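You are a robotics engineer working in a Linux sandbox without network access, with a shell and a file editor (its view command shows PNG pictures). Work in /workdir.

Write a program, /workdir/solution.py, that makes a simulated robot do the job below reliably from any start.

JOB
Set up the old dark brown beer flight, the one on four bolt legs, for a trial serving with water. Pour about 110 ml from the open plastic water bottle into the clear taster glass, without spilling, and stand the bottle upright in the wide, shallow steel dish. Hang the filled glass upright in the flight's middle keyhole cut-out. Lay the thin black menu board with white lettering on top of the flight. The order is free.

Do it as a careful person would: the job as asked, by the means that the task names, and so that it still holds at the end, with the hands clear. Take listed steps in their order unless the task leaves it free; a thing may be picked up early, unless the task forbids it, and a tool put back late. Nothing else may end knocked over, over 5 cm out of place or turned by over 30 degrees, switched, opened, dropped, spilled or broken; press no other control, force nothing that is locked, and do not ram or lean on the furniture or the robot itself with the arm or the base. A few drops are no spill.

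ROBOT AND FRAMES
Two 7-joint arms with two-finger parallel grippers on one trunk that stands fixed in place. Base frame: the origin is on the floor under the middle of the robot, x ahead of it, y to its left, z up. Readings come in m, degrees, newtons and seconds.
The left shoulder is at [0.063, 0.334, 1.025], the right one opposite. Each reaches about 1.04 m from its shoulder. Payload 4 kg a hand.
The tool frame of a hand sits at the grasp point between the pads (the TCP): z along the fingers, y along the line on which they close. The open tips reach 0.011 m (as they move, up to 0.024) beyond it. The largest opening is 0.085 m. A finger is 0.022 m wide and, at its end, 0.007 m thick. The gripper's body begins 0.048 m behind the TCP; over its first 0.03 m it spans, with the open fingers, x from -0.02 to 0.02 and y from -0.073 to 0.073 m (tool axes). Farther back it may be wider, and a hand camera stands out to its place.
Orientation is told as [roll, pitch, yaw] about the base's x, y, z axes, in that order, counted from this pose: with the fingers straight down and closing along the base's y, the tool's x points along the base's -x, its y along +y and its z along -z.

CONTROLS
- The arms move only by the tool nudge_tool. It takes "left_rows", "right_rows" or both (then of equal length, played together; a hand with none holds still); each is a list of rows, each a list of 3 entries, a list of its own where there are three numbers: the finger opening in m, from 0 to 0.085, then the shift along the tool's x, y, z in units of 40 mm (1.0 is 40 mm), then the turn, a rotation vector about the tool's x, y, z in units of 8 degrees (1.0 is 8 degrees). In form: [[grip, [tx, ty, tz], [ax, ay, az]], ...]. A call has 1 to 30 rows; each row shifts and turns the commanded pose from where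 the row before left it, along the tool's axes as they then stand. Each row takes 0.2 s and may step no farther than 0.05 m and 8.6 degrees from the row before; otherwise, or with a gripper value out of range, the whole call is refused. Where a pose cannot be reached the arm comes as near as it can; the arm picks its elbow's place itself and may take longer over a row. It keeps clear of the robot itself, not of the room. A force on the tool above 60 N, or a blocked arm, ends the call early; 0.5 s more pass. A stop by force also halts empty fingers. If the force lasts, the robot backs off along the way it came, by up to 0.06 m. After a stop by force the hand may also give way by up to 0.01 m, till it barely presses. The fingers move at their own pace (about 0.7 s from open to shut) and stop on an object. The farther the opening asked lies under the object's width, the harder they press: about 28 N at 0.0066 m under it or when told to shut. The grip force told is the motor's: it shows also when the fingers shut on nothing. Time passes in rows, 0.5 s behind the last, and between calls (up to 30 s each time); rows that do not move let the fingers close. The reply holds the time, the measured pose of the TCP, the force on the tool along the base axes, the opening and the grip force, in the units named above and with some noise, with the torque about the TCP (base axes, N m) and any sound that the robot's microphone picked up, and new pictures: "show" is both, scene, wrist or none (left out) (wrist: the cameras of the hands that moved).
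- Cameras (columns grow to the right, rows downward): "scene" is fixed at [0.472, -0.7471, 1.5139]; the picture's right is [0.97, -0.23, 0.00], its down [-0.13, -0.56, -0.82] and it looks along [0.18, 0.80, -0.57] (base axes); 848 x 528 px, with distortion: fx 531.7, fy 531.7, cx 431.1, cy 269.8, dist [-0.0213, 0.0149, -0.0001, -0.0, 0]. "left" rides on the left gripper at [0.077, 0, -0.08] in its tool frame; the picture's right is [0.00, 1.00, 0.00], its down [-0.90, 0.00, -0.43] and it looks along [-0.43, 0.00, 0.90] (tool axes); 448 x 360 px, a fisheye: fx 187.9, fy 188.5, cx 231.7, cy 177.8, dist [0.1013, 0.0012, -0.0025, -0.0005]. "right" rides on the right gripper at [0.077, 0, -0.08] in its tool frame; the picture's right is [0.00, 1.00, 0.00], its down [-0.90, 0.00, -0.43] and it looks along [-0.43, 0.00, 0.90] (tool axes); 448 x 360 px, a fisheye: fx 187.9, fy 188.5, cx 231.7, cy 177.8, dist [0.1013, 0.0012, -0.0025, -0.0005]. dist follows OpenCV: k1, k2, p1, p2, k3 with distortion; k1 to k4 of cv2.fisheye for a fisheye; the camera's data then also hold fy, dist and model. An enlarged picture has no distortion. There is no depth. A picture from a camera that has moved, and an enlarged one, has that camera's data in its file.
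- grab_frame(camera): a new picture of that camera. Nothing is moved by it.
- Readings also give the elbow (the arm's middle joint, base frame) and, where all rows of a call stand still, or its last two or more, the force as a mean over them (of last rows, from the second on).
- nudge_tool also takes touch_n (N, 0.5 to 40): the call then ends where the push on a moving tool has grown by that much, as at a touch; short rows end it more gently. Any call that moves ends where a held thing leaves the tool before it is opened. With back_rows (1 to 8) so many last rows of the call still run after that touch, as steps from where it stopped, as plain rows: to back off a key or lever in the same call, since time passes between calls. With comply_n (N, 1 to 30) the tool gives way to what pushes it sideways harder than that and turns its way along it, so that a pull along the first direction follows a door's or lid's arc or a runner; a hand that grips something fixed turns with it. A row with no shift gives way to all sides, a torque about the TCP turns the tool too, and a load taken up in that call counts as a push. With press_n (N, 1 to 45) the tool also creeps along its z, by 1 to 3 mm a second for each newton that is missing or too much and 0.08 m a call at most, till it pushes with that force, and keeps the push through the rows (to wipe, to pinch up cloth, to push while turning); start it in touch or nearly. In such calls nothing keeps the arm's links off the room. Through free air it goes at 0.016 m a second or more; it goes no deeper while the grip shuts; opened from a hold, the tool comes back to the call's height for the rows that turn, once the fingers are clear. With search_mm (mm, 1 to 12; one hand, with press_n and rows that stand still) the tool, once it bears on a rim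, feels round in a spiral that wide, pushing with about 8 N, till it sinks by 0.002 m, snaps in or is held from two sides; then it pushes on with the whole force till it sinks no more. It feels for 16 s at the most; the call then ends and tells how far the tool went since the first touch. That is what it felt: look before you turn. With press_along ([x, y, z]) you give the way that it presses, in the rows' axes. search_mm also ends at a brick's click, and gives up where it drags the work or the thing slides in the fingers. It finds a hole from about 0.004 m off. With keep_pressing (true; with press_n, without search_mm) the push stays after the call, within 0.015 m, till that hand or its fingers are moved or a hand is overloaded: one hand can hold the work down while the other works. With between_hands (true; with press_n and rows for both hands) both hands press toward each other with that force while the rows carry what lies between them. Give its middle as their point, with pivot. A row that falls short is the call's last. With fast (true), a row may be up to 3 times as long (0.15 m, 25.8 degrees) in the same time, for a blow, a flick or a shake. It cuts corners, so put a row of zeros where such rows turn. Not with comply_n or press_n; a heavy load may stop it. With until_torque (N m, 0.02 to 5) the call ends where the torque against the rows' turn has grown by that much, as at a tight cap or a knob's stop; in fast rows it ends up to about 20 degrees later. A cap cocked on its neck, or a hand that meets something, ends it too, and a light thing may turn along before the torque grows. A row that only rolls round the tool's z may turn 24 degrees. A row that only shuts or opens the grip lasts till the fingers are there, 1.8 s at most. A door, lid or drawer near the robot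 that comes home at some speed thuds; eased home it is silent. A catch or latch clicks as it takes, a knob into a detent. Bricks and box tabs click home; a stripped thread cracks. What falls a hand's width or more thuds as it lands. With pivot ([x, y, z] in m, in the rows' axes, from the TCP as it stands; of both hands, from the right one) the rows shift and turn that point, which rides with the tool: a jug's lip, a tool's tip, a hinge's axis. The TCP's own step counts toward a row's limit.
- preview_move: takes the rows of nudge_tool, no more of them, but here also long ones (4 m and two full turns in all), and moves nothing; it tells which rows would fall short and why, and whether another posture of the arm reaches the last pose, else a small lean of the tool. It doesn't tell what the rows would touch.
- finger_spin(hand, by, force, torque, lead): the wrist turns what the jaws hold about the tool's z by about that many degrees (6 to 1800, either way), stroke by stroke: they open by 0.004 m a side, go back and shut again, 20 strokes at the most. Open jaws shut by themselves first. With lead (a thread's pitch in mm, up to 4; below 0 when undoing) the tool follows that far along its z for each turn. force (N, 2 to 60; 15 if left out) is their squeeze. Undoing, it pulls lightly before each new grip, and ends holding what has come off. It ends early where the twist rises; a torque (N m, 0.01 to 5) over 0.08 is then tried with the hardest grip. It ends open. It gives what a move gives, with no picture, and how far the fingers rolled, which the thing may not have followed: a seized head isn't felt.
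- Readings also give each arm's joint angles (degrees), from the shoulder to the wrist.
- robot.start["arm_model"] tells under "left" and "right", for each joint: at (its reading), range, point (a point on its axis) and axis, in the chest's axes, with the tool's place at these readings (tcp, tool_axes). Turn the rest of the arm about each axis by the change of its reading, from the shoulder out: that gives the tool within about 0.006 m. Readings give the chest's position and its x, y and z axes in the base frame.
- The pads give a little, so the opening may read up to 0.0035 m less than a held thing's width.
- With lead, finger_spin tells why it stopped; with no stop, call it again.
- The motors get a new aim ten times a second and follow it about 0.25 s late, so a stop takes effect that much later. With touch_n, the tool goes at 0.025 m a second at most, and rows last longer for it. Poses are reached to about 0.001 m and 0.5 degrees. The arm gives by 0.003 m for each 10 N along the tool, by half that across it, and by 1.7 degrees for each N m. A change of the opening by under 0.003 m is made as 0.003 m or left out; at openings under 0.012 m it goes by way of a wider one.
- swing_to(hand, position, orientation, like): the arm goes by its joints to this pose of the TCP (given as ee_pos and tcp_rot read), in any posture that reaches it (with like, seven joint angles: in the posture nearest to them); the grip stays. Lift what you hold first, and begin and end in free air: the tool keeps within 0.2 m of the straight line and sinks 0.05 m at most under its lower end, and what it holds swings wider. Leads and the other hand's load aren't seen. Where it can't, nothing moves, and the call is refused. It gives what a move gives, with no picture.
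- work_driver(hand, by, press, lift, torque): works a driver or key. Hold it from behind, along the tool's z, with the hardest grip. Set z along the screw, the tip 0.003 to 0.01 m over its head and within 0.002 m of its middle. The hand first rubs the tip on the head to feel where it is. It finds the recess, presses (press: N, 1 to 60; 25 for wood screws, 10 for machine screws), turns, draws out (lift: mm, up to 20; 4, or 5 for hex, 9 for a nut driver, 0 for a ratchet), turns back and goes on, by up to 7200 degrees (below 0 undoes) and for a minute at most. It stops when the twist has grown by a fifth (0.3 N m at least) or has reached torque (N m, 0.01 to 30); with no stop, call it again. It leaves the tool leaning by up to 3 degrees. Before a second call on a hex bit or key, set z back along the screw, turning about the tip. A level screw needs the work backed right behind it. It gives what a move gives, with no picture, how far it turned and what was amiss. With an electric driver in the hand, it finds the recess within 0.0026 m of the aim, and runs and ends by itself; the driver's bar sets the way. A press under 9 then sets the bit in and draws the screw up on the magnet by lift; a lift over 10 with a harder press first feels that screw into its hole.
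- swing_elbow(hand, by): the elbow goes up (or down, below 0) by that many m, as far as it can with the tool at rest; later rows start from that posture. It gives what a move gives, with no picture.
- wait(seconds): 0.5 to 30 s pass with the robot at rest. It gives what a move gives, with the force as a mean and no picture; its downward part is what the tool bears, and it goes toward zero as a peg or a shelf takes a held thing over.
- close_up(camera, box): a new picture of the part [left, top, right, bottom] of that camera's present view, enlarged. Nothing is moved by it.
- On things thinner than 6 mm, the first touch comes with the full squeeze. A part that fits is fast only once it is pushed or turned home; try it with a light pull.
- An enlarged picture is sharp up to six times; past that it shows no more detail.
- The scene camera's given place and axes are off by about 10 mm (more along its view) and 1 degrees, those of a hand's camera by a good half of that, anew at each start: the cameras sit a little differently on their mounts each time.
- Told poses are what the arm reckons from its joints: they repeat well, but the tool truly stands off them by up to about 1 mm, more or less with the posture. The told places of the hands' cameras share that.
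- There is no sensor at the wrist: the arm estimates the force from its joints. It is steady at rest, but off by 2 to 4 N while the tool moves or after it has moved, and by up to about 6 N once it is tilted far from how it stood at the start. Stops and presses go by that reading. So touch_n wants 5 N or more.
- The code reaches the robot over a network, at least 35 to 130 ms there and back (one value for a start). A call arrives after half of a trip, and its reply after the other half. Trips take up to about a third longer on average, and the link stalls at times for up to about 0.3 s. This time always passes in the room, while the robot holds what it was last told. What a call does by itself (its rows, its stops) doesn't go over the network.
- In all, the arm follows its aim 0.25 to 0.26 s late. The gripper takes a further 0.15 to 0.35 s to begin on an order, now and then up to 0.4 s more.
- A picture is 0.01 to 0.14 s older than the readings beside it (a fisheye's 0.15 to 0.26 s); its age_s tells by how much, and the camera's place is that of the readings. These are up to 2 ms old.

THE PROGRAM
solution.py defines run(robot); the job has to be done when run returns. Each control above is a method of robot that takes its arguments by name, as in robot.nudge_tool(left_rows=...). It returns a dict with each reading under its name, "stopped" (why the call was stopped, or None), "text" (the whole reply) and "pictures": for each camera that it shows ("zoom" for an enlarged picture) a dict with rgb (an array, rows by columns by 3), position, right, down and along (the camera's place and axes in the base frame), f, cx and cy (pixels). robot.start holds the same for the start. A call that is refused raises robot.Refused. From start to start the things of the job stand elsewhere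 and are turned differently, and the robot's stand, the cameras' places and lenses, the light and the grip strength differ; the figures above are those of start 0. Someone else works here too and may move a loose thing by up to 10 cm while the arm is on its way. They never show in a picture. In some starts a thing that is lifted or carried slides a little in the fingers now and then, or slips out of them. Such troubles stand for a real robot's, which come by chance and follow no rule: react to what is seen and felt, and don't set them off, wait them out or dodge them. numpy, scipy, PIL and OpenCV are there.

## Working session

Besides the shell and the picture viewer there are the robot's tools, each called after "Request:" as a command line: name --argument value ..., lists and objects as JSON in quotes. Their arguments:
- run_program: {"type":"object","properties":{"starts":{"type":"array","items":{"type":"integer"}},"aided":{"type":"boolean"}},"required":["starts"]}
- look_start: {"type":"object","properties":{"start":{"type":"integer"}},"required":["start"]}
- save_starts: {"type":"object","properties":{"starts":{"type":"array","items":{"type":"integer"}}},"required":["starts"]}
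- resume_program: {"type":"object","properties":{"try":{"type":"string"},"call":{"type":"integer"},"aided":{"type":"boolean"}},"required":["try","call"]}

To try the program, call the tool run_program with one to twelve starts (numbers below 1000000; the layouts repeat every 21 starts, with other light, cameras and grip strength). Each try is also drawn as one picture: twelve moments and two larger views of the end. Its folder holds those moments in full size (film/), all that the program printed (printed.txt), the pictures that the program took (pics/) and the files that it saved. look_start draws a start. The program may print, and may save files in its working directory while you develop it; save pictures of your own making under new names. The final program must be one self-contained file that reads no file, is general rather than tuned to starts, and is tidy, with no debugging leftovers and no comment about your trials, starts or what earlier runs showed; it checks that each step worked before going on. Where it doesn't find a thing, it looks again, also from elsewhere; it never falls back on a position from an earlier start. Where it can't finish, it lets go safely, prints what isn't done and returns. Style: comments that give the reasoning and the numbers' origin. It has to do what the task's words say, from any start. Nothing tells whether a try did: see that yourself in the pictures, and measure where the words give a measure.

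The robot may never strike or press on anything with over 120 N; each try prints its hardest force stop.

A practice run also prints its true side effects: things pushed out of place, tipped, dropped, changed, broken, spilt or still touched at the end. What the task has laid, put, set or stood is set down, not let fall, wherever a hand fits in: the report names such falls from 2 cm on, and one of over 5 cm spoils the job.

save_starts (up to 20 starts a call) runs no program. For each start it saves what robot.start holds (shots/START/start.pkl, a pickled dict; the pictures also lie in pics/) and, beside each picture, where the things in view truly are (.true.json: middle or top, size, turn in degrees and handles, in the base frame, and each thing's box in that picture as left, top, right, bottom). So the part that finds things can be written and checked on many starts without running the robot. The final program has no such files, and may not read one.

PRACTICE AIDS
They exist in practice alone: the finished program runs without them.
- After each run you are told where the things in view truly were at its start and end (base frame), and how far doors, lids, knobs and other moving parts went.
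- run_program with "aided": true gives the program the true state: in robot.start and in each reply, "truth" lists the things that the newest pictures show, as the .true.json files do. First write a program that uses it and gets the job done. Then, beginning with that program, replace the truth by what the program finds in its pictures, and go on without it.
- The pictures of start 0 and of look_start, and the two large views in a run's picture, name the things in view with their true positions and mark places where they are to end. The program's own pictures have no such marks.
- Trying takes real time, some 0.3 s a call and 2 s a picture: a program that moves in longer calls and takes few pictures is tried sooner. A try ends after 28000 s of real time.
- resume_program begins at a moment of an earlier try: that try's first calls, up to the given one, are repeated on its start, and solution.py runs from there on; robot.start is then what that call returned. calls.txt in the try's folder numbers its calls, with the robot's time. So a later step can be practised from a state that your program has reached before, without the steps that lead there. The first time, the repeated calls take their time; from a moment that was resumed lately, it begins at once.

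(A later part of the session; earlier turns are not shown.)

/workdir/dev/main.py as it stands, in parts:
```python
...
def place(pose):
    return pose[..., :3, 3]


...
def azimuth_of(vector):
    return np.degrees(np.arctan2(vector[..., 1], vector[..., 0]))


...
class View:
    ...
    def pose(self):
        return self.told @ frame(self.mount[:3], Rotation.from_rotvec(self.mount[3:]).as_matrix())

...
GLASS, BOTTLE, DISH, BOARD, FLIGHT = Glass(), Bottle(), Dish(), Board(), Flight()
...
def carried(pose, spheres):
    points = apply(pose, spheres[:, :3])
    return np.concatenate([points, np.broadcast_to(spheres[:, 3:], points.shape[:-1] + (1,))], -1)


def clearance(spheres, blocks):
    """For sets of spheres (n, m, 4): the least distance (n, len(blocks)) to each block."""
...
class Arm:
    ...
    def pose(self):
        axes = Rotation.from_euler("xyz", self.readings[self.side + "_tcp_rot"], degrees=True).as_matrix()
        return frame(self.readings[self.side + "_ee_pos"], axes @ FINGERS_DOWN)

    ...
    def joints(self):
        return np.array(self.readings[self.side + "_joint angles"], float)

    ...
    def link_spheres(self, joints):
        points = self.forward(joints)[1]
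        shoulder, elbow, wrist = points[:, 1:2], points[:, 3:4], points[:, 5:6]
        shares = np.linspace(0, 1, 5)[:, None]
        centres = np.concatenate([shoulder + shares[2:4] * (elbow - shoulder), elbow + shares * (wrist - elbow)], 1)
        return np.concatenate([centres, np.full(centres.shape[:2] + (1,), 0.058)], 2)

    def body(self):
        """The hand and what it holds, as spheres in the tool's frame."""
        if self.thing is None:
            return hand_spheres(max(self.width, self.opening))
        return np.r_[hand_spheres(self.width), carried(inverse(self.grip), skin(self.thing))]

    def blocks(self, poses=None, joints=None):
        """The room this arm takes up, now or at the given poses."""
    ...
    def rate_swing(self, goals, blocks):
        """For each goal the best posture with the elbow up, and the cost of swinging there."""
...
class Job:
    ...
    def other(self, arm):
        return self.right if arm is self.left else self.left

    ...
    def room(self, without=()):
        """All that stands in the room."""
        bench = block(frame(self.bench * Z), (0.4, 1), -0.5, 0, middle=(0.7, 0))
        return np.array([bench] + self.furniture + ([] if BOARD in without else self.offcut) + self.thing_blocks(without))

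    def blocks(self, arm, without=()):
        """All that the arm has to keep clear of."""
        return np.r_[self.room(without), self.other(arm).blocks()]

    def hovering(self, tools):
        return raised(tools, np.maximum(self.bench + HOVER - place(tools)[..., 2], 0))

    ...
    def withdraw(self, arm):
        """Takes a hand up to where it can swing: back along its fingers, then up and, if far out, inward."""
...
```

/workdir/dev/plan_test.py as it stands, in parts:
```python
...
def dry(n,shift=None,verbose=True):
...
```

```bash
cd /workdir; sed -n 1,300p src/p4_job.py
```

```text
# --------------------------------------------------------------------------
# The water in the glass
# --------------------------------------------------------------------------

class Gauge:
    """Reads the water's height on the glass's inner wall against a picture from before the pour."""

    HEIGHTS = np.arange(0.008, 0.1, 0.0004)

    def __init__(self, pose, view):
        facing = azimuth_of(place(view.pose) - place(pose))
        around = facing + np.r_[-60:61:2, 120:241:2]  # the near wall, then the far one
        radius = np.interp(self.HEIGHTS, *np.transpose(GLASS.bore))
        self.wall = place(pose) + circle(radius[:, None], self.HEIGHTS[:, None], around)
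        self.before = self.unrolled(view)

    def unrolled(self, view):
        return view.sample(view.log, view.project(self.wall)).mean(2)

    @staticmethod
    def volume(height):
        """Millilitres in the bore, a cut-off cone, up to a height."""
        floor, a = GLASS.bore[0]
        b = np.interp(height, *np.transpose(GLASS.bore))
        return 1e6 * np.pi / 3 * max(height - floor, 0) * (a * a + a * b + b * b)

    def read(self, view):
        """Millilitres, or None if no waterline shows.

        The surface looks darker than the water under it, so the unrolled wall has a level
        step at its height. The median along the wall drops the stream, splashes and glints.
        """
        steps = gaussian_filter(self.unrolled(view) - self.before, (2, 1), order=(1, 0))
        near, far = (np.median(half, 1) for half in np.split(steps, 2, 1))
        line = -near + 0.5 * abs(far)
        note('gauge %.1f near %.4f far %.4f' % (self.volume(self.HEIGHTS[line.argmax()]), -near[line.argmax()], far[line.argmax()]))
        return self.volume(self.HEIGHTS[line.argmax()]) if line.max() > 0.008 else None


# --------------------------------------------------------------------------
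# The job
# --------------------------------------------------------------------------

PORTION = 110      # ml
HOVER = 0.31       # m over the bench: a swing may sink 0.05, and the bottle stands 0.213 tall
OFFCUT = 0.02      # m: the height of the wood that the menu board lies on
DISH_FLOOR = 0.002
SEAT = frame((FLIGHT.keyhole_x, 0, 0.046))  # the glass in the flight's frame, its taper bearing in the keyhole
LEAST_MATCH = {GLASS: 0.35, BOTTLE: 0.3, DISH: 0.5, BOARD: 0.8, FLIGHT: 0.4}

# The left hand's poses for the first look (position, azimuth, pitch); the right one's are mirrored.
SURVEY = [((0.45, 0.22, 1.22), 20, 72), ((0.65, 0.13, 1.2), -10, 70),
          ((0.53, 0.14, 1.2), -50, 48), ((0.47, 0.14, 1.19), -5, 48)]
PARKED = (0.42, 0.34, 1.22), 0, 65

# The furniture around the flight, in its frame: (x from, to), (y from, to), (foot, top).
FURNITURE = [((-0.135, 0.22), (0.275, 0.42), (0.25, 0.36)),   # work light
             ((-0.09, 0.09), (-0.67, -0.335), (0, 0.125)),    # oak flight
             ((0.155, 0.45), (-0.3, 0.23), (0, 0.17)),        # toolbox
             ((0.065, 0.1), (-0.33, 0.25), (0, 0.04)),        # rail
             ((0.2, 0.5), (0.3, 0.4), (0, 0.8))]              # side panel

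# Tilt of the bottle and height of its lip over the glass's rim. The lip comes down as fast
# as the bottle's foot swings clear of the glass and the bench. By the bottle's shape, water
# up to its shoulder starts to run at 73 degrees, and every degree more gives about 20 ml.
POUR_PATH = [(0, 0.26), (20, 0.245), (45, 0.17), (60, 0.09), (70, 0.045), (77, 0.025), (95, 0.025)]
READY = 70


def cheapest(cost, what):
    note('%s: %d of %d, cost %.1f' % (what, np.isfinite(cost).sum(), len(cost), cost.min()))
    if not np.isfinite(cost.min()):
        raise Trouble(f"there is no clear way to {what}")
    return int(cost.argmin())


class Job:
    def __init__(self, robot):
        self.readings = dict(robot.start)
        self.mounts = np.zeros((2, 6))
        self.left = Arm(robot, "left", self.readings, self.mounts[0])
        self.right = Arm(robot, "right", self.readings, self.mounts[1])
        self.bench = None
        self.at = {}        # where each thing was last seen standing
        self.lost = set()   # things that have to be searched for
        self.furniture, self.offcut = [], []
        self.water = 0.0

    def other(self, arm):
        return self.right if arm is self.left else self.left

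    def thing_blocks(self, without=()):
        blocks = []
        for thing, pose in self.at.items():
            if thing in without or thing in (self.left.thing, self.right.thing):
                continue
            if thing is BOTTLE:  # its body, and its neck
                blocks += [block(pose, (0, 0), 0, 0.16, 0.032), block(pose, (0, 0), 0, thing.height, 0.023)]
            elif isinstance(thing, Round):
                blocks.append(block(pose, (0, 0), 0, thing.height, thing.half[0]))
            else:
                blocks.append(block(pose, thing.half, 0, thing.height))
        return blocks

    def room(self, without=()):
        """All that stands in the room."""
        bench = block(frame(self.bench * Z), (0.4, 1), -0.5, 0, middle=(0.7, 0))
        return np.array([bench] + self.furniture + ([] if BOARD in without else self.offcut) + self.thing_blocks(without))

    def blocks(self, arm, without=()):
        """All that the arm has to keep clear of."""
        return np.r_[self.room(without), self.other(arm).blocks()]

    def hovering(self, tools):
        return raised(tools, np.maximum(self.bench + HOVER - place(tools)[..., 2], 0))

    # ---- finding things

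    def levels(self, thing):
        """The heights at which a thing's foot can rest, that of the last sighting first."""
        heights = {BOARD: (OFFCUT, 0, FLIGHT.height), GLASS: (0, place(SEAT)[2])}.get(thing, (0,))
        last = place(self.at[thing])[2] - self.bench if thing in self.at else heights[0]
        return [self.bench + height for height in sorted(heights, key=lambda height: abs(height - last))]

    def release(self, arm):
        """Takes what the hand held to stand level under where it was let go."""
        pose = arm.pose @ inverse(arm.grip)
        x, y, z = place(pose)
        level = max([self.bench] + [level for level in self.levels(arm.thing) if level < z + 0.01])
        self.at[arm.thing] = frame((x, y, level)) @ turn(Z, azimuth_of(pose[:3, 0]))
        arm.thing = arm.grip = None

    def plausible(self, thing, pose):
        """Keyholes, the bottle and the dish are round too, but the glass cannot stand inside them."""
        if thing is not GLASS:
            return True
        if place(pose)[2] > self.bench + 0.02:
            return np.linalg.norm((place(pose) - place(self.at[FLIGHT] @ SEAT))[:2]) < 0.01
        blocks = self.thing_blocks(without=(GLASS, BOARD)) + self.furniture
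        return clearance(np.r_[place(pose) + 0.03 * Z, 0.01][None, None], blocks).min() > 0

    def detect(self, thing, views, corner=(0.32, -0.48), opposite=(0.97, 0.42)):
        """Notes where the views show the thing, if they do."""
        for level in self.levels(thing):
            found = search(thing, views, corner, opposite, level, lambda pose: self.plausible(thing, pose))
            note('detect %s at %.3f: %.2f / %.2f' % (thing.name, level, found[0][1] if found else 0, max([0] + [s for p, s in found if gap(p, found[0][0])[0] > 0.006])), thing=thing, pose=found[0][0] if found else None, views=views)
            if found and found[0][1] > LEAST_MATCH[thing]:
                pose = found[0][0]
                if thing is BOARD:  # it may lie on anything; its length in the picture tells its height
                    pose = refine(thing, pose, views, [0, 1, 2, 5], steps=(0.001, 0.0004))[0]
                    if abs(level - self.bench - OFFCUT) < 0.005:
                        self.offcut = [block(pose, (0.02, 0.1), -OFFCUT, 0)]
                self.at[thing] = pose
                self.lost.discard(thing)
                return True
        self.lost.add(thing)
        return False

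    def survey(self):
        """Both hands look over the bench from above everything on it."""
        arms = self.left, self.right
        views = [arm.look((100, 80, 364, 300)) for arm in arms]
        for number, (position, azimuth, pitch) in enumerate(SURVEY):
            for arm in arms:
                goal = aimed(np.multiply(position, (1, arm.sign, 1)), arm.sign * azimuth, pitch)
                if number == 0:  # elbow up and camera ahead, which leaves the wrist room to roll
                    arm.swing(goal, (10, 0, 0, 80, 10, 85, -45))
                else:
                    arm.go(goal)
            views += [arm.look((100, 20, 364, 240)) for arm in arms]
        self.bench = calibrate(views, self.mounts)
        note('bench %.4f' % self.bench, mounts=self.mounts)
        if not self.detect(FLIGHT, views):
            raise Trouble("the dark brown flight does not show")
        self.furniture = [block(self.at[FLIGHT], (np.ptp(x) / 2, np.ptp(y) / 2), *z, middle=(np.mean(x), np.mean(y)))
                          for x, y, z in FURNITURE]
        for thing in (DISH, BOTTLE, BOARD, GLASS):
            self.detect(thing, views)

    def lookouts(self, thing):
        """Tool poses high over the bench from which the camera has the thing in view, and their costs."""
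        middle = place(self.at[thing])[:2] if thing in self.at else (0.62, 0)
        azimuth, pitch, back = combinations(range(-120, 121, 20), (30, 45, 60), (0.1, 0.18, 0.26))
        tools = aimed(np.r_[middle, self.bench + HOVER] - circle(back, 0, azimuth), azimuth, pitch)
        sight = apply(inverse(tools @ self.left.camera), np.array([[*middle, self.bench + thing.height]]))[:, 0]
        # The fingers fill the picture's lower part, so the thing is best 10 degrees above its middle.
        above = np.degrees(np.arctan2(-sight[:, 1], sight[:, 2]))
        return tools, ((above - 10) / 12) ** 2 + 3 * back

    def find(self, thing):
        """Looks for a lost thing with a free hand, from above and from several sides."""
        arm = self.left if self.left.thing is None else self.right
        self.park(self.other(arm))
        self.withdraw(arm)
        tools, cost = self.lookouts(thing)
        views = []
        for _ in range(4):
            joints, swing = arm.rate_swing(tools, self.blocks(arm))
            best = cheapest(cost + swing, f"look for the {thing.name}")
            arm.swing(tools[best], joints[best])
            views.append(arm.look())
            cost = cost + 6 * (gap(tools, tools[best])[0] < 0.15)
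            if len(views) > 1 and self.detect(thing, views):
                return
        raise Trouble(f"the {thing.name} does not show from any side")

    def look_again(self, thing, arm):
        """Takes a fresh look at a thing. If it is no longer where it was, the step starts over."""
        before = self.at[thing]
        # Someone may have moved it by 0.1 m, so if the close look fails a wide one follows.
        for margin in (0.025, 0.13):
            view = arm.look(arm.box_around(thing, before, margin))
            if self.detect(thing, [view], place(before)[:2] - margin, place(before)[:2] + margin):
                break
        else:
            raise Trouble(f"the {thing.name} is no longer where it was")
        if isinstance(thing, Round):
            self.at[thing] = frame(place(self.at[thing]), before[:3, :3])
        distance, angle = gap(before, self.at[thing])
        if distance > 0.01 or min(angle, 180 - angle) > 6:
            raise Trouble(f"the {thing.name} is {distance:.3f} m from where it was")
        if angle > 90:  # the board looks the same after half a turn
            self.at[thing] = self.at[thing] @ turn(Z, 180)

    # ---- taking and putting

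    def withdraw(self, arm):
        """Takes a hand up to where it can swing: back along its fingers, then up and, if far out, inward."""
        if place(arm.aim)[2] > self.bench + HOVER - 0.005:
            return
        back, inward = combinations((0, 0.04, 0.08, 0.12) if arm.thing is None else (0,), (0, 0.07, 0.14))
        away = backed(arm.aim, back)
        up = self.hovering(away)
        up[:, :3, 3] -= circle(inward, 0, azimuth_of(place(arm.aim) - arm.points[0]))
        cost = arm.rate_route([(up, arm.body(), self.blocks(arm))], 10 * (back + inward), away)[0]
        # With something close all round, the way the hand came is the safest.
        best = cost.argmin() if np.isfinite(cost.min()) else np.lexsort((inward, -back))[0]
        arm.go(away[best], up[best])

    def park(self, arm):
        """Puts an empty hand out of the other one's way."""
        position, azimuth, pitch = PARKED
        goal = aimed(np.multiply(position, (1, arm.sign, 1)), azimuth, pitch)
        if arm.thing is None and gap(arm.aim, goal)[0] > 0.01:
            self.withdraw(arm)
            joints, cost = arm.rate_swing(goal[None], self.blocks(arm))
            arm.swing(goal, joints[cheapest(cost, "park the hand")])

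    def take(self, arm, thing, grips, cost, stops, opening, width):
        """Picks a thing up by the best of the grips (tool poses in its frame).

        The hand stops at the given distances to look again, and the fingers have to end
        about the given width apart.
        """
        self.park(self.other(arm))
        self.withdraw(arm)
        tools, hand = self.at[thing] @ grips, hand_spheres(opening)
        near = backed(tools, stops[0])
        hover = self.hovering(near)
        everything, others = self.blocks(arm), self.blocks(arm, without=(thing,))
        joints, swing = arm.rate_swing(hover, everything)
        legs = [(near, hand, everything), (backed(tools, 0.005), hand, others), (raised(tools, 0.1), hand, others)]
        best = cheapest(arm.rate_route(legs, cost + swing, hover, joints)[0], f"take the {thing.name}")
        note('grip az %.0f pitch %.0f joints %s' % (azimuth_of(tools[best][:3, 2]), lean_of(tools[best]) - 90, joints[best].round()))
        arm.swing(hover[best], joints[best])
        arm.opening = opening
        for back in stops:
            arm.go(backed(self.at[thing] @ grips[best], back))
            self.look_again(thing, arm)
        arm.go(self.at[thing] @ grips[best], pace=(0.015, 4))
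        arm.set_opening(width - 0.015)  # from 0.0066 m under the width on, the grip is the hardest
        note('width %.4f force %.1f' % (arm.width, self.readings[arm.side + '_grasp_force']))
        if abs(arm.width - width) > 0.006:
            arm.set_opening(opening)
            self.lost.add(thing)
            raise Trouble(f"the fingers did not close on the {thing.name}")
        arm.thing, arm.grip = thing, grips[best]
        arm.go(raised(arm.aim, 0.03), pace=(0.008, 4))
        self.check_grip(arm)

    def check_grip(self, arm, *watchers):
        """Makes sure that the thing is still held, and measures how it sits in the fingers."""
        thing, pose = arm.thing, arm.pose @ inverse(arm.grip)
        views = [hand.look(hand.box_around(thing, pose, 0.012)) for hand in (arm, *watchers)]
        if not arm.holding:
            raise Trouble(f"the {thing.name} has slipped out of the fingers")
        grip, score = fit_in_hand(thing, arm.pose, arm.grip, views)
        change = inverse(grip) @ arm.grip
        note('in hand %s score %.2f shift %s turn %.1f width %.4f' % (thing.name, score, (place(change) * 1000).round(1), np.degrees(rotation_vector(change[:3, :3])[1]), arm.width), thing=thing, pose=arm.pose @ inverse(grip), views=views, tool=arm.pose, grip=arm.grip)
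        if watchers and score > LEAST_MATCH[thing]:
            arm.grip = grip

    def post_watcher(self, arm, cost, tracks, busy, spots, spot_cost, target, points):
        """Picks one of the arm's routes, and sends the free hand to watch a target from the best spot.

        The spot has to be clear of the whole route, and see the target's points while the
        arm is on the legs that busy names. Gives the route's number.
        """
```

```bash
cd /workdir; sed -n 300,600p src/p4_job.py
```

```text
        """
        watcher = self.other(arm)
        self.withdraw(watcher)
        hover, blocks = self.hovering(spots), self.blocks(watcher)
        joints, swing = watcher.rate_swing(hover, blocks)
        spot_cost, ((_, postures),) = watcher.rate_route([(spots, watcher.body(), blocks)], spot_cost + swing, hover, joints)
        watchers = np.concatenate([carried(spots, watcher.body()), watcher.link_spheres(postures[-1])], 1)
        eyes = place(spots @ watcher.camera)[:, None, None]
        lines = eyes + np.linspace(0.2, 1.2, 11)[:, None] * (apply(self.at[target], points)[:, None] - eyes)
        lines = np.concatenate([lines, np.full(lines.shape[:3] + (1,), 0.008)], 3)
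        hidden = clearance(lines[:, :, :8], self.room(without=(target,))).min(2) < 0
        totals = np.full((len(cost), len(spots)), np.inf)
        for route in np.argsort(cost)[:min(10, np.isfinite(cost).sum())]:
            swept = [arm.blocks(ways[::-2, route], postures[::-2, route]) for ways, postures in tracks]
            working = [arm.blocks(ways[-1:, route], postures[-1:, route]) for ways, postures in tracks[busy]]
            covered = hidden | (clearance(lines, np.concatenate(working)).min(2) < 0)
            room = clearance(watchers, np.concatenate(swept)) - 0.01
            totals[route] = cost[route] + spot_cost + crowding(room) + 12 * covered.mean(1)
        route, spot = np.unravel_index(cheapest(totals.ravel(), f"watch the {target.name}"), totals.shape)
        note('route cost %.1f; watch az %.0f pitch %.0f at %s cost %.1f' % (cost[route], azimuth_of(spots[spot][:3, 2]), lean_of(spots[spot]) - 90, place(spots[spot]).round(2), spot_cost[spot]))
        watcher.swing(hover[spot], joints[spot])
        watcher.go(spots[spot])
        self.look_again(target, watcher)
        return route

    def put(self, arm, support, spots, cost, over, sink, opening, leave):
        """Sets the held thing down at the best of the spots (its poses in the support's frame).

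        It is brought to a height over the spot, where the other hand looks at it and the
        support once more. Then it is lowered till it touches or has gone sink past the spot,
        and the opened hand leaves along its fingers.
        """
        thing, watcher = arm.thing, self.other(arm)
        spot, level, swerve = combinations(range(len(spots)), (0.07, 0.145, 0.25), (0, -0.12, 0.12))
        spot = spot.astype(int)
        goals = self.at[support] @ spots[spot] @ arm.grip
        height = place(arm.aim @ inverse(arm.grip))[2] - self.bench
        start = raised(arm.aim, np.maximum(level - height, 0))
        end = raised(goals, np.maximum(level - place(spots[spot])[:, 2], over))
        middle = blend(start, end, [0.5])[0]
        middle[:, :3, 3] += circle(swerve, 0, azimuth_of(place(end) - place(start)) + 90)
        body, room = arm.body(), self.room()
        legs = [(way, body, room) for way in (start, middle, end, raised(goals, over))]
        legs += [(raised(way, 0.008), hand_spheres(opening), room) for way in (goals, backed(goals, leave))]
        cost, tracks = arm.rate_route(legs, cost[spot] + 12 * level + 15 * abs(swerve))
        cheapest(cost, f"put the {thing.name} down")
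        edge = circle(1, 0, np.arange(0, 360, 45)) * [*support.half, 0] + support.height * Z
        best = self.post_watcher(arm, cost, tracks, slice(3, 4), *self.lookouts(support), support, edge)
        note('put spot %d level %.2f swerve %.2f az %.0f lean %.0f' % (spot[best], level[best], swerve[best], azimuth_of(goals[best][:3, 2]), lean_of(spots[spot[best]])))
        arm.go(start[best], *([middle[best]] if swerve[best] else []), end[best], raised(goals[best], over))

        def goal(height):
            return raised(self.at[support] @ spots[spot[best]] @ arm.grip, height)

        self.look_again(support, watcher)
        self.check_grip(arm, watcher)
        arm.go(goal(over), goal(0.016), pace=(0.008, 3))
        self.check_grip(arm, watcher)
        arm.go(goal(0.008), pace=(0.004, 2))
        # At 1.5 mm a row the stop, which acts 0.25 s late, lets the push grow by 6 N more at most.
        touched = arm.follow(goal(np.linspace(0.0065, -sink, 6 + int(sink / 0.0015))), touch_n=7)
        short = place(arm.pose)[2] - place(goal(0))[2]
        note('down: %s short %.4f joints %s' % (touched, short, arm.joints))
        if short > 0.006:
            arm.go(goal(over), pace=(0.008, 3))
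            raise Trouble(f"the {thing.name} touched {short:.3f} m too early")
        self.release(arm)
        arm.set_opening(opening)
        arm.go(backed(arm.aim, leave), pace=(0.015, 4))
        self.look_again(thing, arm)

    # ---- the menu board

    def board_is_laid(self):
        """It lies level on the flight and leaves the middle keyhole free."""
        x, y, z = apply(inverse(self.at[FLIGHT]) @ self.at[BOARD], BOARD.rim[:, 0]).T
        clear = np.hypot(x - FLIGHT.keyhole_x, y).min() > FLIGHT.keyhole_radius + 0.003
        return clear and abs(z - FLIGHT.height).max() < 0.008 and x.max() < 0.09 and abs(y).max() < 0.15

    def lay_board(self):
        """Pinches the board by its long edges and lays it on the strip behind the keyholes."""
        arm, width = self.left, 2 * BOARD.half[0]
        if arm.thing is None:
            if self.board_is_laid():
                return
            # The hand leans along the board, which keeps its camera over it and its wrist low.
            side, lean, offset = combinations((1, -1), (0, 12, 25), (0, 0.03))
            under = np.clip(place(self.at[BOARD])[2] - self.bench - 0.001, -0.0003, 0.005)
            reach = fingertip(width) * np.cos(np.radians(lean)) + 0.011 * np.sin(np.radians(lean))
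            grips = aimed(np.c_[0 * side, side * offset, reach - under], -90 * side, 90 - lean)
            cost = abs(lean - 25) / 10 + (offset == 0) if under > 0.004 else lean + (offset > 0)
            self.take(arm, BOARD, grips, cost, stops=(0.12, 0.05), opening=width + 0.024, width=width)
        # To reach far, the hand has to tip forward. Then the near finger comes down on the
        # flight first, and the board settles from there: by 0.02 m at 30 degrees.
        half_turn, tip = combinations((0, 180), range(0, 33, 4))
        spots = frame(0.034 * X) @ turn(Y, -tip) @ turn(Z, half_turn)
        fingers = carried(spots @ arm.grip, hand_spheres(width))
        lowest = np.minimum((fingers[..., 2] - fingers[..., 3]).min(1), apply(spots, BOARD.rim[:, 0])[..., 2].min(1))
        spots = raised(spots, FLIGHT.height + 0.001 - lowest)
        self.put(arm, FLIGHT, spots, tip / 3, over=0.025, sink=0, opening=width + 0.012, leave=0.04)
        if not self.board_is_laid():
            raise Trouble("the menu board does not lie where it should")

    # ---- the bottle

    def take_bottle(self):
        # The pads lie just under the shoulder, high enough to pass over the flights beside it.
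        azimuth, pitch, height = combinations(range(-45, 91, 7), (20, 30), (0.105, 0.122))
        grips = frame(axes=self.at[BOTTLE][:3, :3].T) @ aimed(np.outer(height, Z), azimuth, pitch)
        cost = (pitch - 20) / 5 + (height - 0.105) * 40 + (azimuth / 60) ** 2
        self.take(self.right, BOTTLE, grips, cost, stops=(0.16, 0.1, 0.06), opening=OPEN, width=0.062)

    def pouring(self, tilt, heading, hand):
        """The tool's pose with the bottle tilted toward a heading; hand is the fingers' azimuth from it.

        The lip stays 8 mm short of the glass's middle, as the stream curves forward.
        """
        grip = self.right.grip
        lip = frame((-0.008, 0, GLASS.height + np.interp(tilt, *np.transpose(POUR_PATH))))
        bottle = lip @ turn(Y, tilt) @ frame((-0.011, 0, -BOTTLE.height))
        spin = turn(Z, hand - azimuth_of(np.cross(Z, grip[:3, 1])))
        return frame(place(self.at[GLASS])) @ turn(Z, heading) @ bottle @ spin @ grip

    def pour(self):
        """The right hand pours into the glass where it stands, and the left one watches the level."""
        arm, watcher = self.right, self.left
        if self.water > PORTION - 8:
            return
        if arm.thing is None:
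            self.take_bottle()
        # The bottle tips mostly by a roll of the wrist, so the pads bear its weight by their shape.
        heading, hand = combinations(range(-180, 180, 15), (-85, -70, -55, 55, 70, 85))
        route = [self.pouring(tilt, heading, hand) for tilt, _ in POUR_PATH]
        lifted = raised(arm.aim, place(route[0][0])[2] - place(arm.aim)[2])
        body, room = arm.body(), self.room()
        cost, tracks = arm.rate_route([(way, body, room) for way in [lifted] + route], 2.0 * (abs(hand) < 60))
        cheapest(cost, "pour")
        # From 0.2 m away and 30 degrees above, the whole waterline shows under the rim.
        azimuth, back, height = combinations(range(-150, 91, 15), (0.15, 0.19), (0.1, 0.14))
        spots = aimed(place(self.at[GLASS]) + circle(-back, height, azimuth), azimuth, 20)
        wall = circle(0.018, np.array([[0.03], [0.07]]), np.arange(0, 360, 90)).reshape(-1, 3)
        best = self.post_watcher(arm, cost, tracks, slice(-3, None), spots, 20 * (height + back - 0.25), GLASS, wall)
        way = heading[best], hand[best]
        note('pour heading %.0f hand %.0f' % way)
        arm.go(lifted, self.pouring(0, *way))
        try:
            for start, end in ((0, 45), (45, READY), (READY, READY)):
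                self.check_grip(arm, watcher)
                self.look_again(GLASS, watcher)
                self.tip(way, start, end)
            self.dose(way)
        finally:
            if arm.holding:
                self.tip(way, lean_of(arm.aim @ inverse(arm.grip)), 0)

    def tip(self, way, start, end):
        """Tilts the bottle along the pouring path, easing in and out at 3 degrees a row at most."""
        shares = np.linspace(0, 1, 2 + int(abs(end - start) / 2))[1:]
        self.right.go(self.pouring(start, *way))
        self.right.trace([self.pouring(tilt, *way) for tilt in start + (end - start) * shares ** 2 * (3 - 2 * shares)])

    def dose(self, way):
        """Tilts on in small steps while the left hand's camera reads the level."""
        arm, watcher = self.right, self.left
        box = watcher.box_around(GLASS, self.at[GLASS], 0.004)
        gauge = Gauge(self.at[GLASS], watcher.look(box))
        tilt, already = READY, self.water

        def measure():
            view = watcher.look(box)
            volume = gauge.read(view)
            self.water = self.water if volume is None else volume
            note('t %.2f tilt %.2f real %.2f water %.1f match %.2f' % (self.readings['t'], tilt, lean_of(arm.pose @ inverse(arm.grip)), self.water, match(GLASS, self.at[GLASS][None], [view])[0]), thing=GLASS, pose=self.at[GLASS], views=[view])
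            return self.readings["t"], self.water

        for _ in range(4):
            record = [measure()]
            while True:
                record.append(measure())
                # The water sloshes by about 3 ml, so a line is laid through the last readings.
                times, volumes = np.transpose(record[-4:])
                flow, water = np.polyfit(times - times[-1], volumes, 1) if len(times) > 2 else (0, volumes[-1])
                # From a picture to the end of the stream 0.5 s pass, and the next picture is 0.8 s away.
                if water + (0.5 + 0.4) * flow > PORTION:
                    break
                if tilt >= POUR_PATH[-1][0]:
                    raise Trouble("the bottle runs dry")
                # The stream is let thin out toward the end: at 4 ml/s a late stop adds little.
                wanted = np.clip((PORTION - water) / 4, 4, 12)
                tilt += 1.0 if self.water < already + 2 else 0.5 if flow < 0.8 * wanted else 0
                arm.trace([self.pouring(tilt, *way)])
            arm.trace([self.pouring(tilt - back, *way) for back in (4, 7)])
            arm.call("wait", seconds=2)
            measure()
            if self.water > PORTION - 5:
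                return
            tilt -= 1
            self.tip(way, tilt - 6, tilt)

    def bottle_is_in_dish(self):
        return np.linalg.norm((place(self.at[BOTTLE]) - place(self.at[DISH]))[:2]) < 0.03

    def stand_bottle(self):
        arm = self.right
        if arm.thing is None:
            if self.bottle_is_in_dish():
                return
            self.take_bottle()
        azimuth = np.arange(-45, 136, 10)
        spots = frame(DISH_FLOOR * Z) @ turn(Z, azimuth - azimuth_of(arm.grip[:3, 2]))
        cost = abs(azimuth - azimuth_of(arm.aim[:3, 2])) / 90
        self.put(arm, DISH, spots, cost, over=0.065, sink=0.005, opening=OPEN, leave=0.08)
        if not self.bottle_is_in_dish():
            raise Trouble("the bottle does not stand in the dish")

    # ---- the glass

    def glass_is_hung(self):
        return np.linalg.norm(place(self.at[GLASS]) - place(self.at[FLIGHT] @ SEAT)) < 0.008

    def hang_glass(self):
        """Holds the glass just under its rim and lowers it into the keyhole from above."""
        arm, sunk = self.left, FLIGHT.height - place(SEAT)[2]
        if arm.thing is None:
            if self.glass_is_hung():
                return
            azimuth, pitch = combinations(range(-120, 76, 10), (25, 35, 45))
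            # As low as it can be with the fingertips 4 mm over the plank when the glass hangs.
            below = 0.011 * np.cos(np.radians(pitch)) + fingertip(0.064) * np.sin(np.radians(pitch))
            grips = frame(axes=self.at[GLASS][:3, :3].T) @ aimed(np.outer(sunk + 0.004 + below, Z), azimuth, pitch)
            cost = abs(pitch - 30) / 10 + ((azimuth + 20) / 70) ** 2
            self.take(arm, GLASS, grips, cost, stops=(0.12, 0.06), opening=OPEN, width=0.063)
        azimuth = np.arange(-80, 41, 10)
        spots = SEAT @ turn(Z, azimuth - azimuth_of(arm.grip[:3, 2]))
        cost = abs(azimuth - azimuth_of(arm.aim[:3, 2])) / 90
        self.put(arm, FLIGHT, spots, cost, over=sunk + 0.03, sink=0, opening=OPEN, leave=0.08)
        if not self.glass_is_hung():
            raise Trouble("the glass does not hang in the middle keyhole")

    # ---- the whole

    def recover(self):
        """After a trouble: notices what has slipped out, and looks for what is lost."""
        for arm in (self.left, self.right):
            if arm.thing is not None and not arm.holding:
                self.lost.add(arm.thing)
                self.release(arm)
                arm.set_opening(OPEN)
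        for thing in (FLIGHT, DISH, BOTTLE, BOARD, GLASS):
            if thing in self.lost:
                self.find(thing)

    def attempt(self, step):
        for _ in range(5):
            try:
                self.recover()
                step()
                return True
            except Trouble as trouble:
                print(f"{step.__name__}: {trouble}")
        return False

    def run(self):
        self.survey()
        for step in (self.lay_board, self.pour, self.stand_bottle, self.hang_glass):
            if not self.attempt(step):
                return
        for arm in (self.left, self.right):
            self.withdraw(arm)


def run(robot):
    Job(robot).run()
```

```bash
cd /workdir; cat dev/plan_test.py dev/wrap.py dev/ds.py dev/ov.py dev/m.py
```

```text
# dry run of the planner on a layout, with a fake robot that follows my own kinematics
from ds import *
import main
class Fake:
    class Refused(Exception): pass
    def __init__(s,n): s.start=pickle.load(open(f'/workdir/shots/{n}/start.pkl','rb'))
def dry(n,shift=None,verbose=True):
    job=Job(Fake(n)); T=truth_of(n)
    for m in range(n+21,40,21):
        for k,v in truth_of(m).items(): T.setdefault(k,v)
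    out=[]; main.note=lambda t,**d: out.append(t)
    job.bench=.86
    for th in THINGS: job.at[th]=T[th.name]
    job.furniture=[block(job.at[FLIGHT],(np.ptp(x)/2,np.ptp(y)/2),*z,middle=(np.mean(x),np.mean(y))) for x,y,z in FURNITURE]
    if shift: shift(job)
    job.offcut=[block(job.at[BOARD],(0.02,0.1),-OFFCUT,0)]
    def setq(a,q):
        p=a.forward(q[None])[0][0]; job.readings[a.side+'_joint angles']=q; job.readings[a.side+'_ee_pos']=place(p)
        job.readings[a.side+'_tcp_rot']=Rotation.from_matrix(p[:3,:3]@FINGERS_DOWN).as_euler('xyz',degrees=True)
    for a in(job.left,job.right):
        def swing(goal,q,a=a): setq(a,a.solve(np.array(q,float)[None],goal[None],20)[0][0]); a.aim=goal
        def follow(poses,a=a,**k):
            q=a.joints[None]
            for p in poses: q,m=a.solve(q,p[None],2)
            setq(a,q[0]); a.aim=poses[-1]
            if m[0]>.004: return 'short'
        def set_opening(o,a=a): a.opening=o; job.readings[a.side+'_grip_width']=o if o>.06 else o+.014
        a.swing,a.follow,a.set_opening=swing,follow,set_opening
        p,az,pi=SURVEY[-1]; swing(aimed(np.multiply(p,(1,a.sign,1)),a.sign*az,pi),(10,0,0,80,10,55,-45))
    job.look_again=lambda *a:None; job.check_grip=lambda *a:None
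    def dose(way): job.tip(way,READY,88); job.water=110
    job.dose=dose
    t=time.time(); res='ok'
    try:
        for st in(job.lay_board,job.pour,job.stand_bottle,job.hang_glass): st()
        for a in(job.left,job.right): job.withdraw(a)
    except Trouble as e: res='FAIL %s'%e
    return res,out,time.time()-t,job
if __name__=='__main__':
    for n in map(int,sys.argv[2:]):
        res,out,t,job=dry(n)
        if sys.argv[1]=='v': print(n,res,'%.0fs'%t); print('\n'.join(out))
        else: print(n,res,'%.0fs'%t,' | '.join(o.split(': ')[1].replace(' of ','/').replace(', cost','') for o in out if ', cost' in o and 'park' not in o))
# development wrapper: logs notes, saves views, compares with the truth
import sys,pickle,traceback,time
import numpy as np, cv2
import main
from main import *
NAMES={'water bottle':'bottle','taster glass':'glass','steel parts dish':'dish','menu board':'menu board','old beer flight':'flight'}
def run(robot,hook=None):
    log=open('log.txt','w'); job=Job(robot); n=[0]; truth={}; calls=[0]
    np.set_printoptions(precision=4,suppress=True,linewidth=170)
    pickle.dump(robot.start,open('start.pkl','wb'))
    def note(text,**d):
        if d.get('views'):
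            n[0]+=1; th=d['thing']
            pickle.dump(dict(text=text,thing=th.name,pose=d['pose'],tool=d.get('tool'),grip=d.get('grip'),truth=job.readings.get('truth'),at={k.name:v for k,v in job.at.items()},bench=job.bench,
               views=[dict(rgb=v.rgb,f=v.f,cx=v.centre[0],cy=v.centre[1],position=place(v.told),right=v.told[:3,0],down=v.told[:3,1],along=v.told[:3,2],mount=v.mount.copy()) for v in d['views']] if len(d['views'])<6 or th is FLIGHT else None),open('n%03d.pkl'%n[0],'wb'))
            text='[%d] '%n[0]+text
            if d['pose'] is not None and not text.split('] ')[1].startswith('t '):
                text+=' pos %s'%place(d['pose']).round(4)
                for t in job.readings.get('truth') or []:
                    if NAMES.get(t['name'])==th.name:
                        text+=' err %s tilt %s'%(((apply(d['pose'],np.array([[0,0,t['size'][2]/2 if th is not FLIGHT else .099]]))[0]-t['centre'])*1000).round(1),t['tilt'])
        log.write('c%d %.1f %s\n'%(calls[0],job.readings['t'],text)); log.flush()
    main.note=note
    oc=Arm.call
    def call(self,control,**a):
        calls[0]+=1; r=oc(self,control,**a)
        if r.get('stopped'): note('STOPPED %s: %s'%(control,r['stopped']))
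        if 'sound' in r.get('text','').lower() or 'heard' in r.get('text','').lower(): note('SOUND '+r['text'][-200:])
        return r
    Arm.call=call
    import builtins
    def pr(*a): note(' '.join(map(str,a))); builtins.print(*a)
    main.print=pr
    if hook: hook(job)
    else: job.run()
    note('end cpu %.0f'%time.process_time())
import sys,glob,pickle,json,importlib.util,numpy as np,cv2,time
src=''.join(open(f).read() for f in sorted(glob.glob('/workdir/src/p*.py')))
open('/workdir/dev/main.py','w').write(src)
from main import *
np.set_printoptions(precision=4,suppress=True,linewidth=170)
NAMES={'water bottle':'bottle','taster glass':'glass','steel parts dish':'dish','menu board':'menu board','old beer flight':'flight'}
def truth_of(n):
    T={}
    for f in glob.glob(f'/workdir/shots/{n}/pics/*.true.json'):
        for t in json.load(open(f))['things']:
            if t['name'] in NAMES: T[NAMES[t['name']]]=frame([*t['centre'][:2],0.88 if t['name']=='menu board' else 0.86])@turn(Z,t['yaw']+90 if t['name'] in('menu board','old beer flight') else 0)
    return T
def load(D):
    mounts=np.zeros((2,6)); V=[]
    for i,h in enumerate(('left','right')):
        for f in sorted(glob.glob(D+f'/sv_{h}*.pkl')): V.append(View(pickle.load(open(f,'rb')),mounts[i]))
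    return V,mounts
def draw(view,items,s=2):
    im=cv2.resize(view.rgb[:,:,::-1],None,fx=s,fy=s,interpolation=cv2.INTER_CUBIC)
    for th,pose in items:
        o=th.outline(place(inverse(pose)@view.pose)[None])[0]
        for q in view.project(apply(pose,o.mean(1))):
            if abs(q).max()<3000: cv2.circle(im,tuple(int(x) for x in np.round((q+.5)*s*16-8)),16,(0,0,255),-1,cv2.LINE_AA,4)
    return im
DS=sorted(glob.glob('/workdir/runs/008_start*'))
THINGS=[GLASS,BOTTLE,DISH,BOARD,FLIGHT]
# overlay: ov.py run cols [t] numbers...   (t: draw the true pose too)
from ds import *
BY={t.name:t for t in THINGS}
def loadn(D,n):
    d=pickle.load(open(f'{D}/n{n:03d}.pkl','rb')); d['V']=[View(v,v['mount']) for v in d['views'] or []]; d['th']=BY.get(d['thing']); d['true']=None
    for t in d['truth'] or []:
        if NAMES.get(t['name'])==d['thing'] and t['tilt']<2:
            d['true']=frame([*t['centre'][:2],t['foot_top_z'][0]-(0.089 if d['th'] is FLIGHT else 0)])@turn(Z,t['yaw']+90)
    return d
if __name__=='__main__':
    D='../runs/'+sys.argv[1]; cols=int(sys.argv[2]); ims=[]; tr=sys.argv[3]=='t'
    for n in map(int,sys.argv[3+tr:]):
        d=loadn(D,n)
        for v in d['V']:
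            p=d['true'] if tr and d['true'] is not None else d['pose']
            im=draw(v,[(d['th'],p)] if p is not None else [],s=2); s=min(1900//cols,896)/896; im=cv2.resize(im,None,fx=s,fy=s,interpolation=cv2.INTER_AREA)
            cv2.putText(im,str(n),(5,20),0,.7,(0,255,255),2); ims.append(im)
    while len(ims)%cols: ims.append(ims[0]*0)
    cv2.imwrite('../pics/a.png',np.vstack([np.hstack(ims[i:i+cols]) for i in range(0,len(ims),cols)]))
import sys,cv2,numpy as np
# usage: m.py out cols height files...
out,cols,H=sys.argv[1],int(sys.argv[2]),int(sys.argv[3])
ims=[]
for f in sys.argv[4:]:
    im=cv2.imread(f)
    if im is None: print('missing',f); continue
    s=H/im.shape[0]; im=cv2.resize(im,(int(round(im.shape[1]*s)),H),interpolation=cv2.INTER_CUBIC if s>1 else cv2.INTER_AREA)
    cv2.putText(im,'/'.join(f.split('/')[-2:])[:-4][-28:],(4,14),0,0.45,(0,0,255),1); ims.append(im)
rows=[np.hstack(ims[i:i+cols]) for i in range(0,len(ims),cols)]
W=max(r.shape[1] for r in rows)
cv2.imwrite(out,np.vstack([np.pad(r,((0,0),(0,W-r.shape[1]),(0,0))) for r in rows]))
```

View /workdir/start0/pics/000_scene.png

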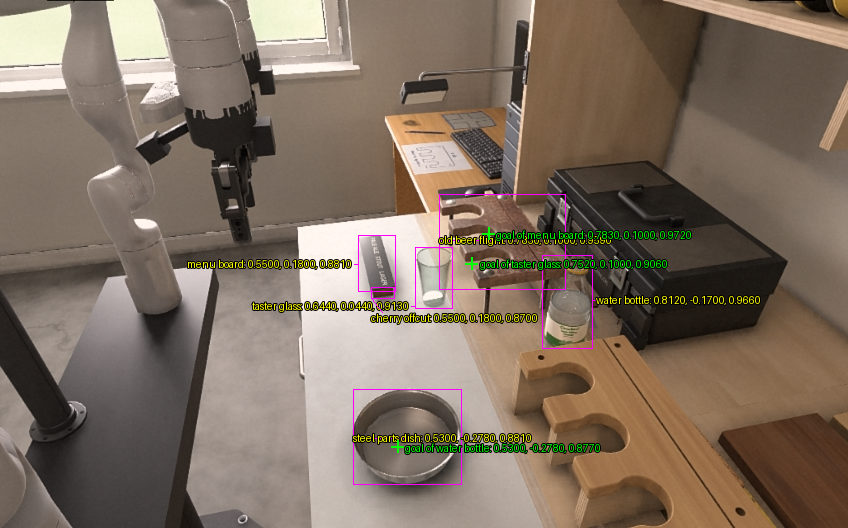

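```bash
cd /workdir/dev; cat > t13.py <<'E'
from plan_test import *
import main
orig=Job.post_watcher
def pw(self,arm,cost,tracks,busy,spots,spot_cost,target,points):
    w=self.other(arm)
    if target is DISH:
        print('before',place(w.aim),azimuth_of(w.aim[:3,2]),'other',place(arm.aim))
        self.withdraw(w)
        print('after',place(w.aim),w.joints)
        sp=np.concatenate([carried(w.pose[None],w.body()),w.link_spheres(w.joints[None])],1)
        print('clear room',clearance(sp,self.room()).round(3)); print('clear arm',clearance(sp,arm.blocks()).round(3))
        j,s=w.rate_swing(self.hovering(spots),self.blocks(w)); print(np.isfinite(s).sum())
        j,s=w.rate_swing(self.hovering(spots),self.room()); print(np.isfinite(s).sum())
    return orig(self,arm,cost,tracks,busy,spots,spot_cost,target,points)
Job.post_watcher=pw
for n in (0,2,5):
    try:
        res,out,t,job=dry(n); print(res); print('\n'.join(o for o in out if 'watch' in o or 'pour' in o))
    except ValueError as e: print(e)
E
python3 t13.py
```

```text
before [0.6052 0.1889 0.96  ] -75.0 other [0.6345 0.0275 1.117 ]
after [0.6052 0.1889 1.17  ] [-16.861   28.299   -0.249   84.083  -70.7285  83.9006 111.6402]
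clear room [[0.286 0.046 0.451 0.318 0.327 0.355 0.267 0.219 0.45  0.236 0.195]]
clear arm [[0.182 0.181 0.161 0.145 0.13  0.089 0.133 0.131 0.111 0.084 0.05  0.052 0.084 0.053 0.073 0.075 0.086 0.052 0.071 0.091 0.151 0.129 0.116 0.115 0.13  0.465 0.408
  0.36  0.302 0.247 0.178 0.114]]
0
50
not enough values to unpack (expected 1, got 0)
before [0.485 0.216 0.96 ] -89.99999999999999 other [0.4801 0.0476 1.117 ]
after [0.485 0.216 1.17 ] [-22.789   24.5271  -0.0199  90.2729 -61.8749 100.7441 121.5677]
clear room [[0.286 0.162 0.518 0.463 0.447 0.49  0.281 0.219 0.41  0.365 0.294]]
clear arm [[0.188 0.184 0.18  0.178 0.18  0.173 0.125 0.12  0.11  0.097 0.092 0.141 0.136 0.128 0.156 0.168 0.132 0.147 0.179 0.213 0.156 0.135 0.122 0.121 0.136 0.525 0.496
  0.483 0.414 0.349 0.29  0.234]]
3
55
FAIL there is no clear way to watch the dish
watch the flight: 106 of 18954, cost 18.3
route cost 15.4; watch az 60 pitch 30 at [ 0.7  -0.13  1.17] cost 1.3
pour: 67 of 144, cost 0.8
watch the glass: 89 of 9792, cost 1.5
route cost 0.8; watch az -90 pitch 20 at [0.48 0.22 0.96] cost 0.7
pour heading 75 hand -70
watch the dish: 0 of 20007, cost inf
before [0.505 0.101 0.96 ] -89.99999999999999 other [ 0.4955 -0.0655  1.117 ]
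after [0.505 0.101 1.17 ] [ -8.1475  23.1773  -0.1695  92.4458 -68.5237  88.2527 116.7071]
clear room [[0.286 0.096 0.395 0.398 0.395 0.42  0.267 0.219 0.376 0.305 0.246]]
clear arm [[0.188 0.187 0.17  0.159 0.149 0.119 0.129 0.127 0.111 0.086 0.06  0.082 0.102 0.079 0.102 0.107 0.102 0.086 0.11  0.137 0.153 0.132 0.119 0.119 0.133 0.438 0.407
  0.401 0.333 0.27  0.214 0.168]]
0
54
not enough values to unpack (expected 1, got 0)
```

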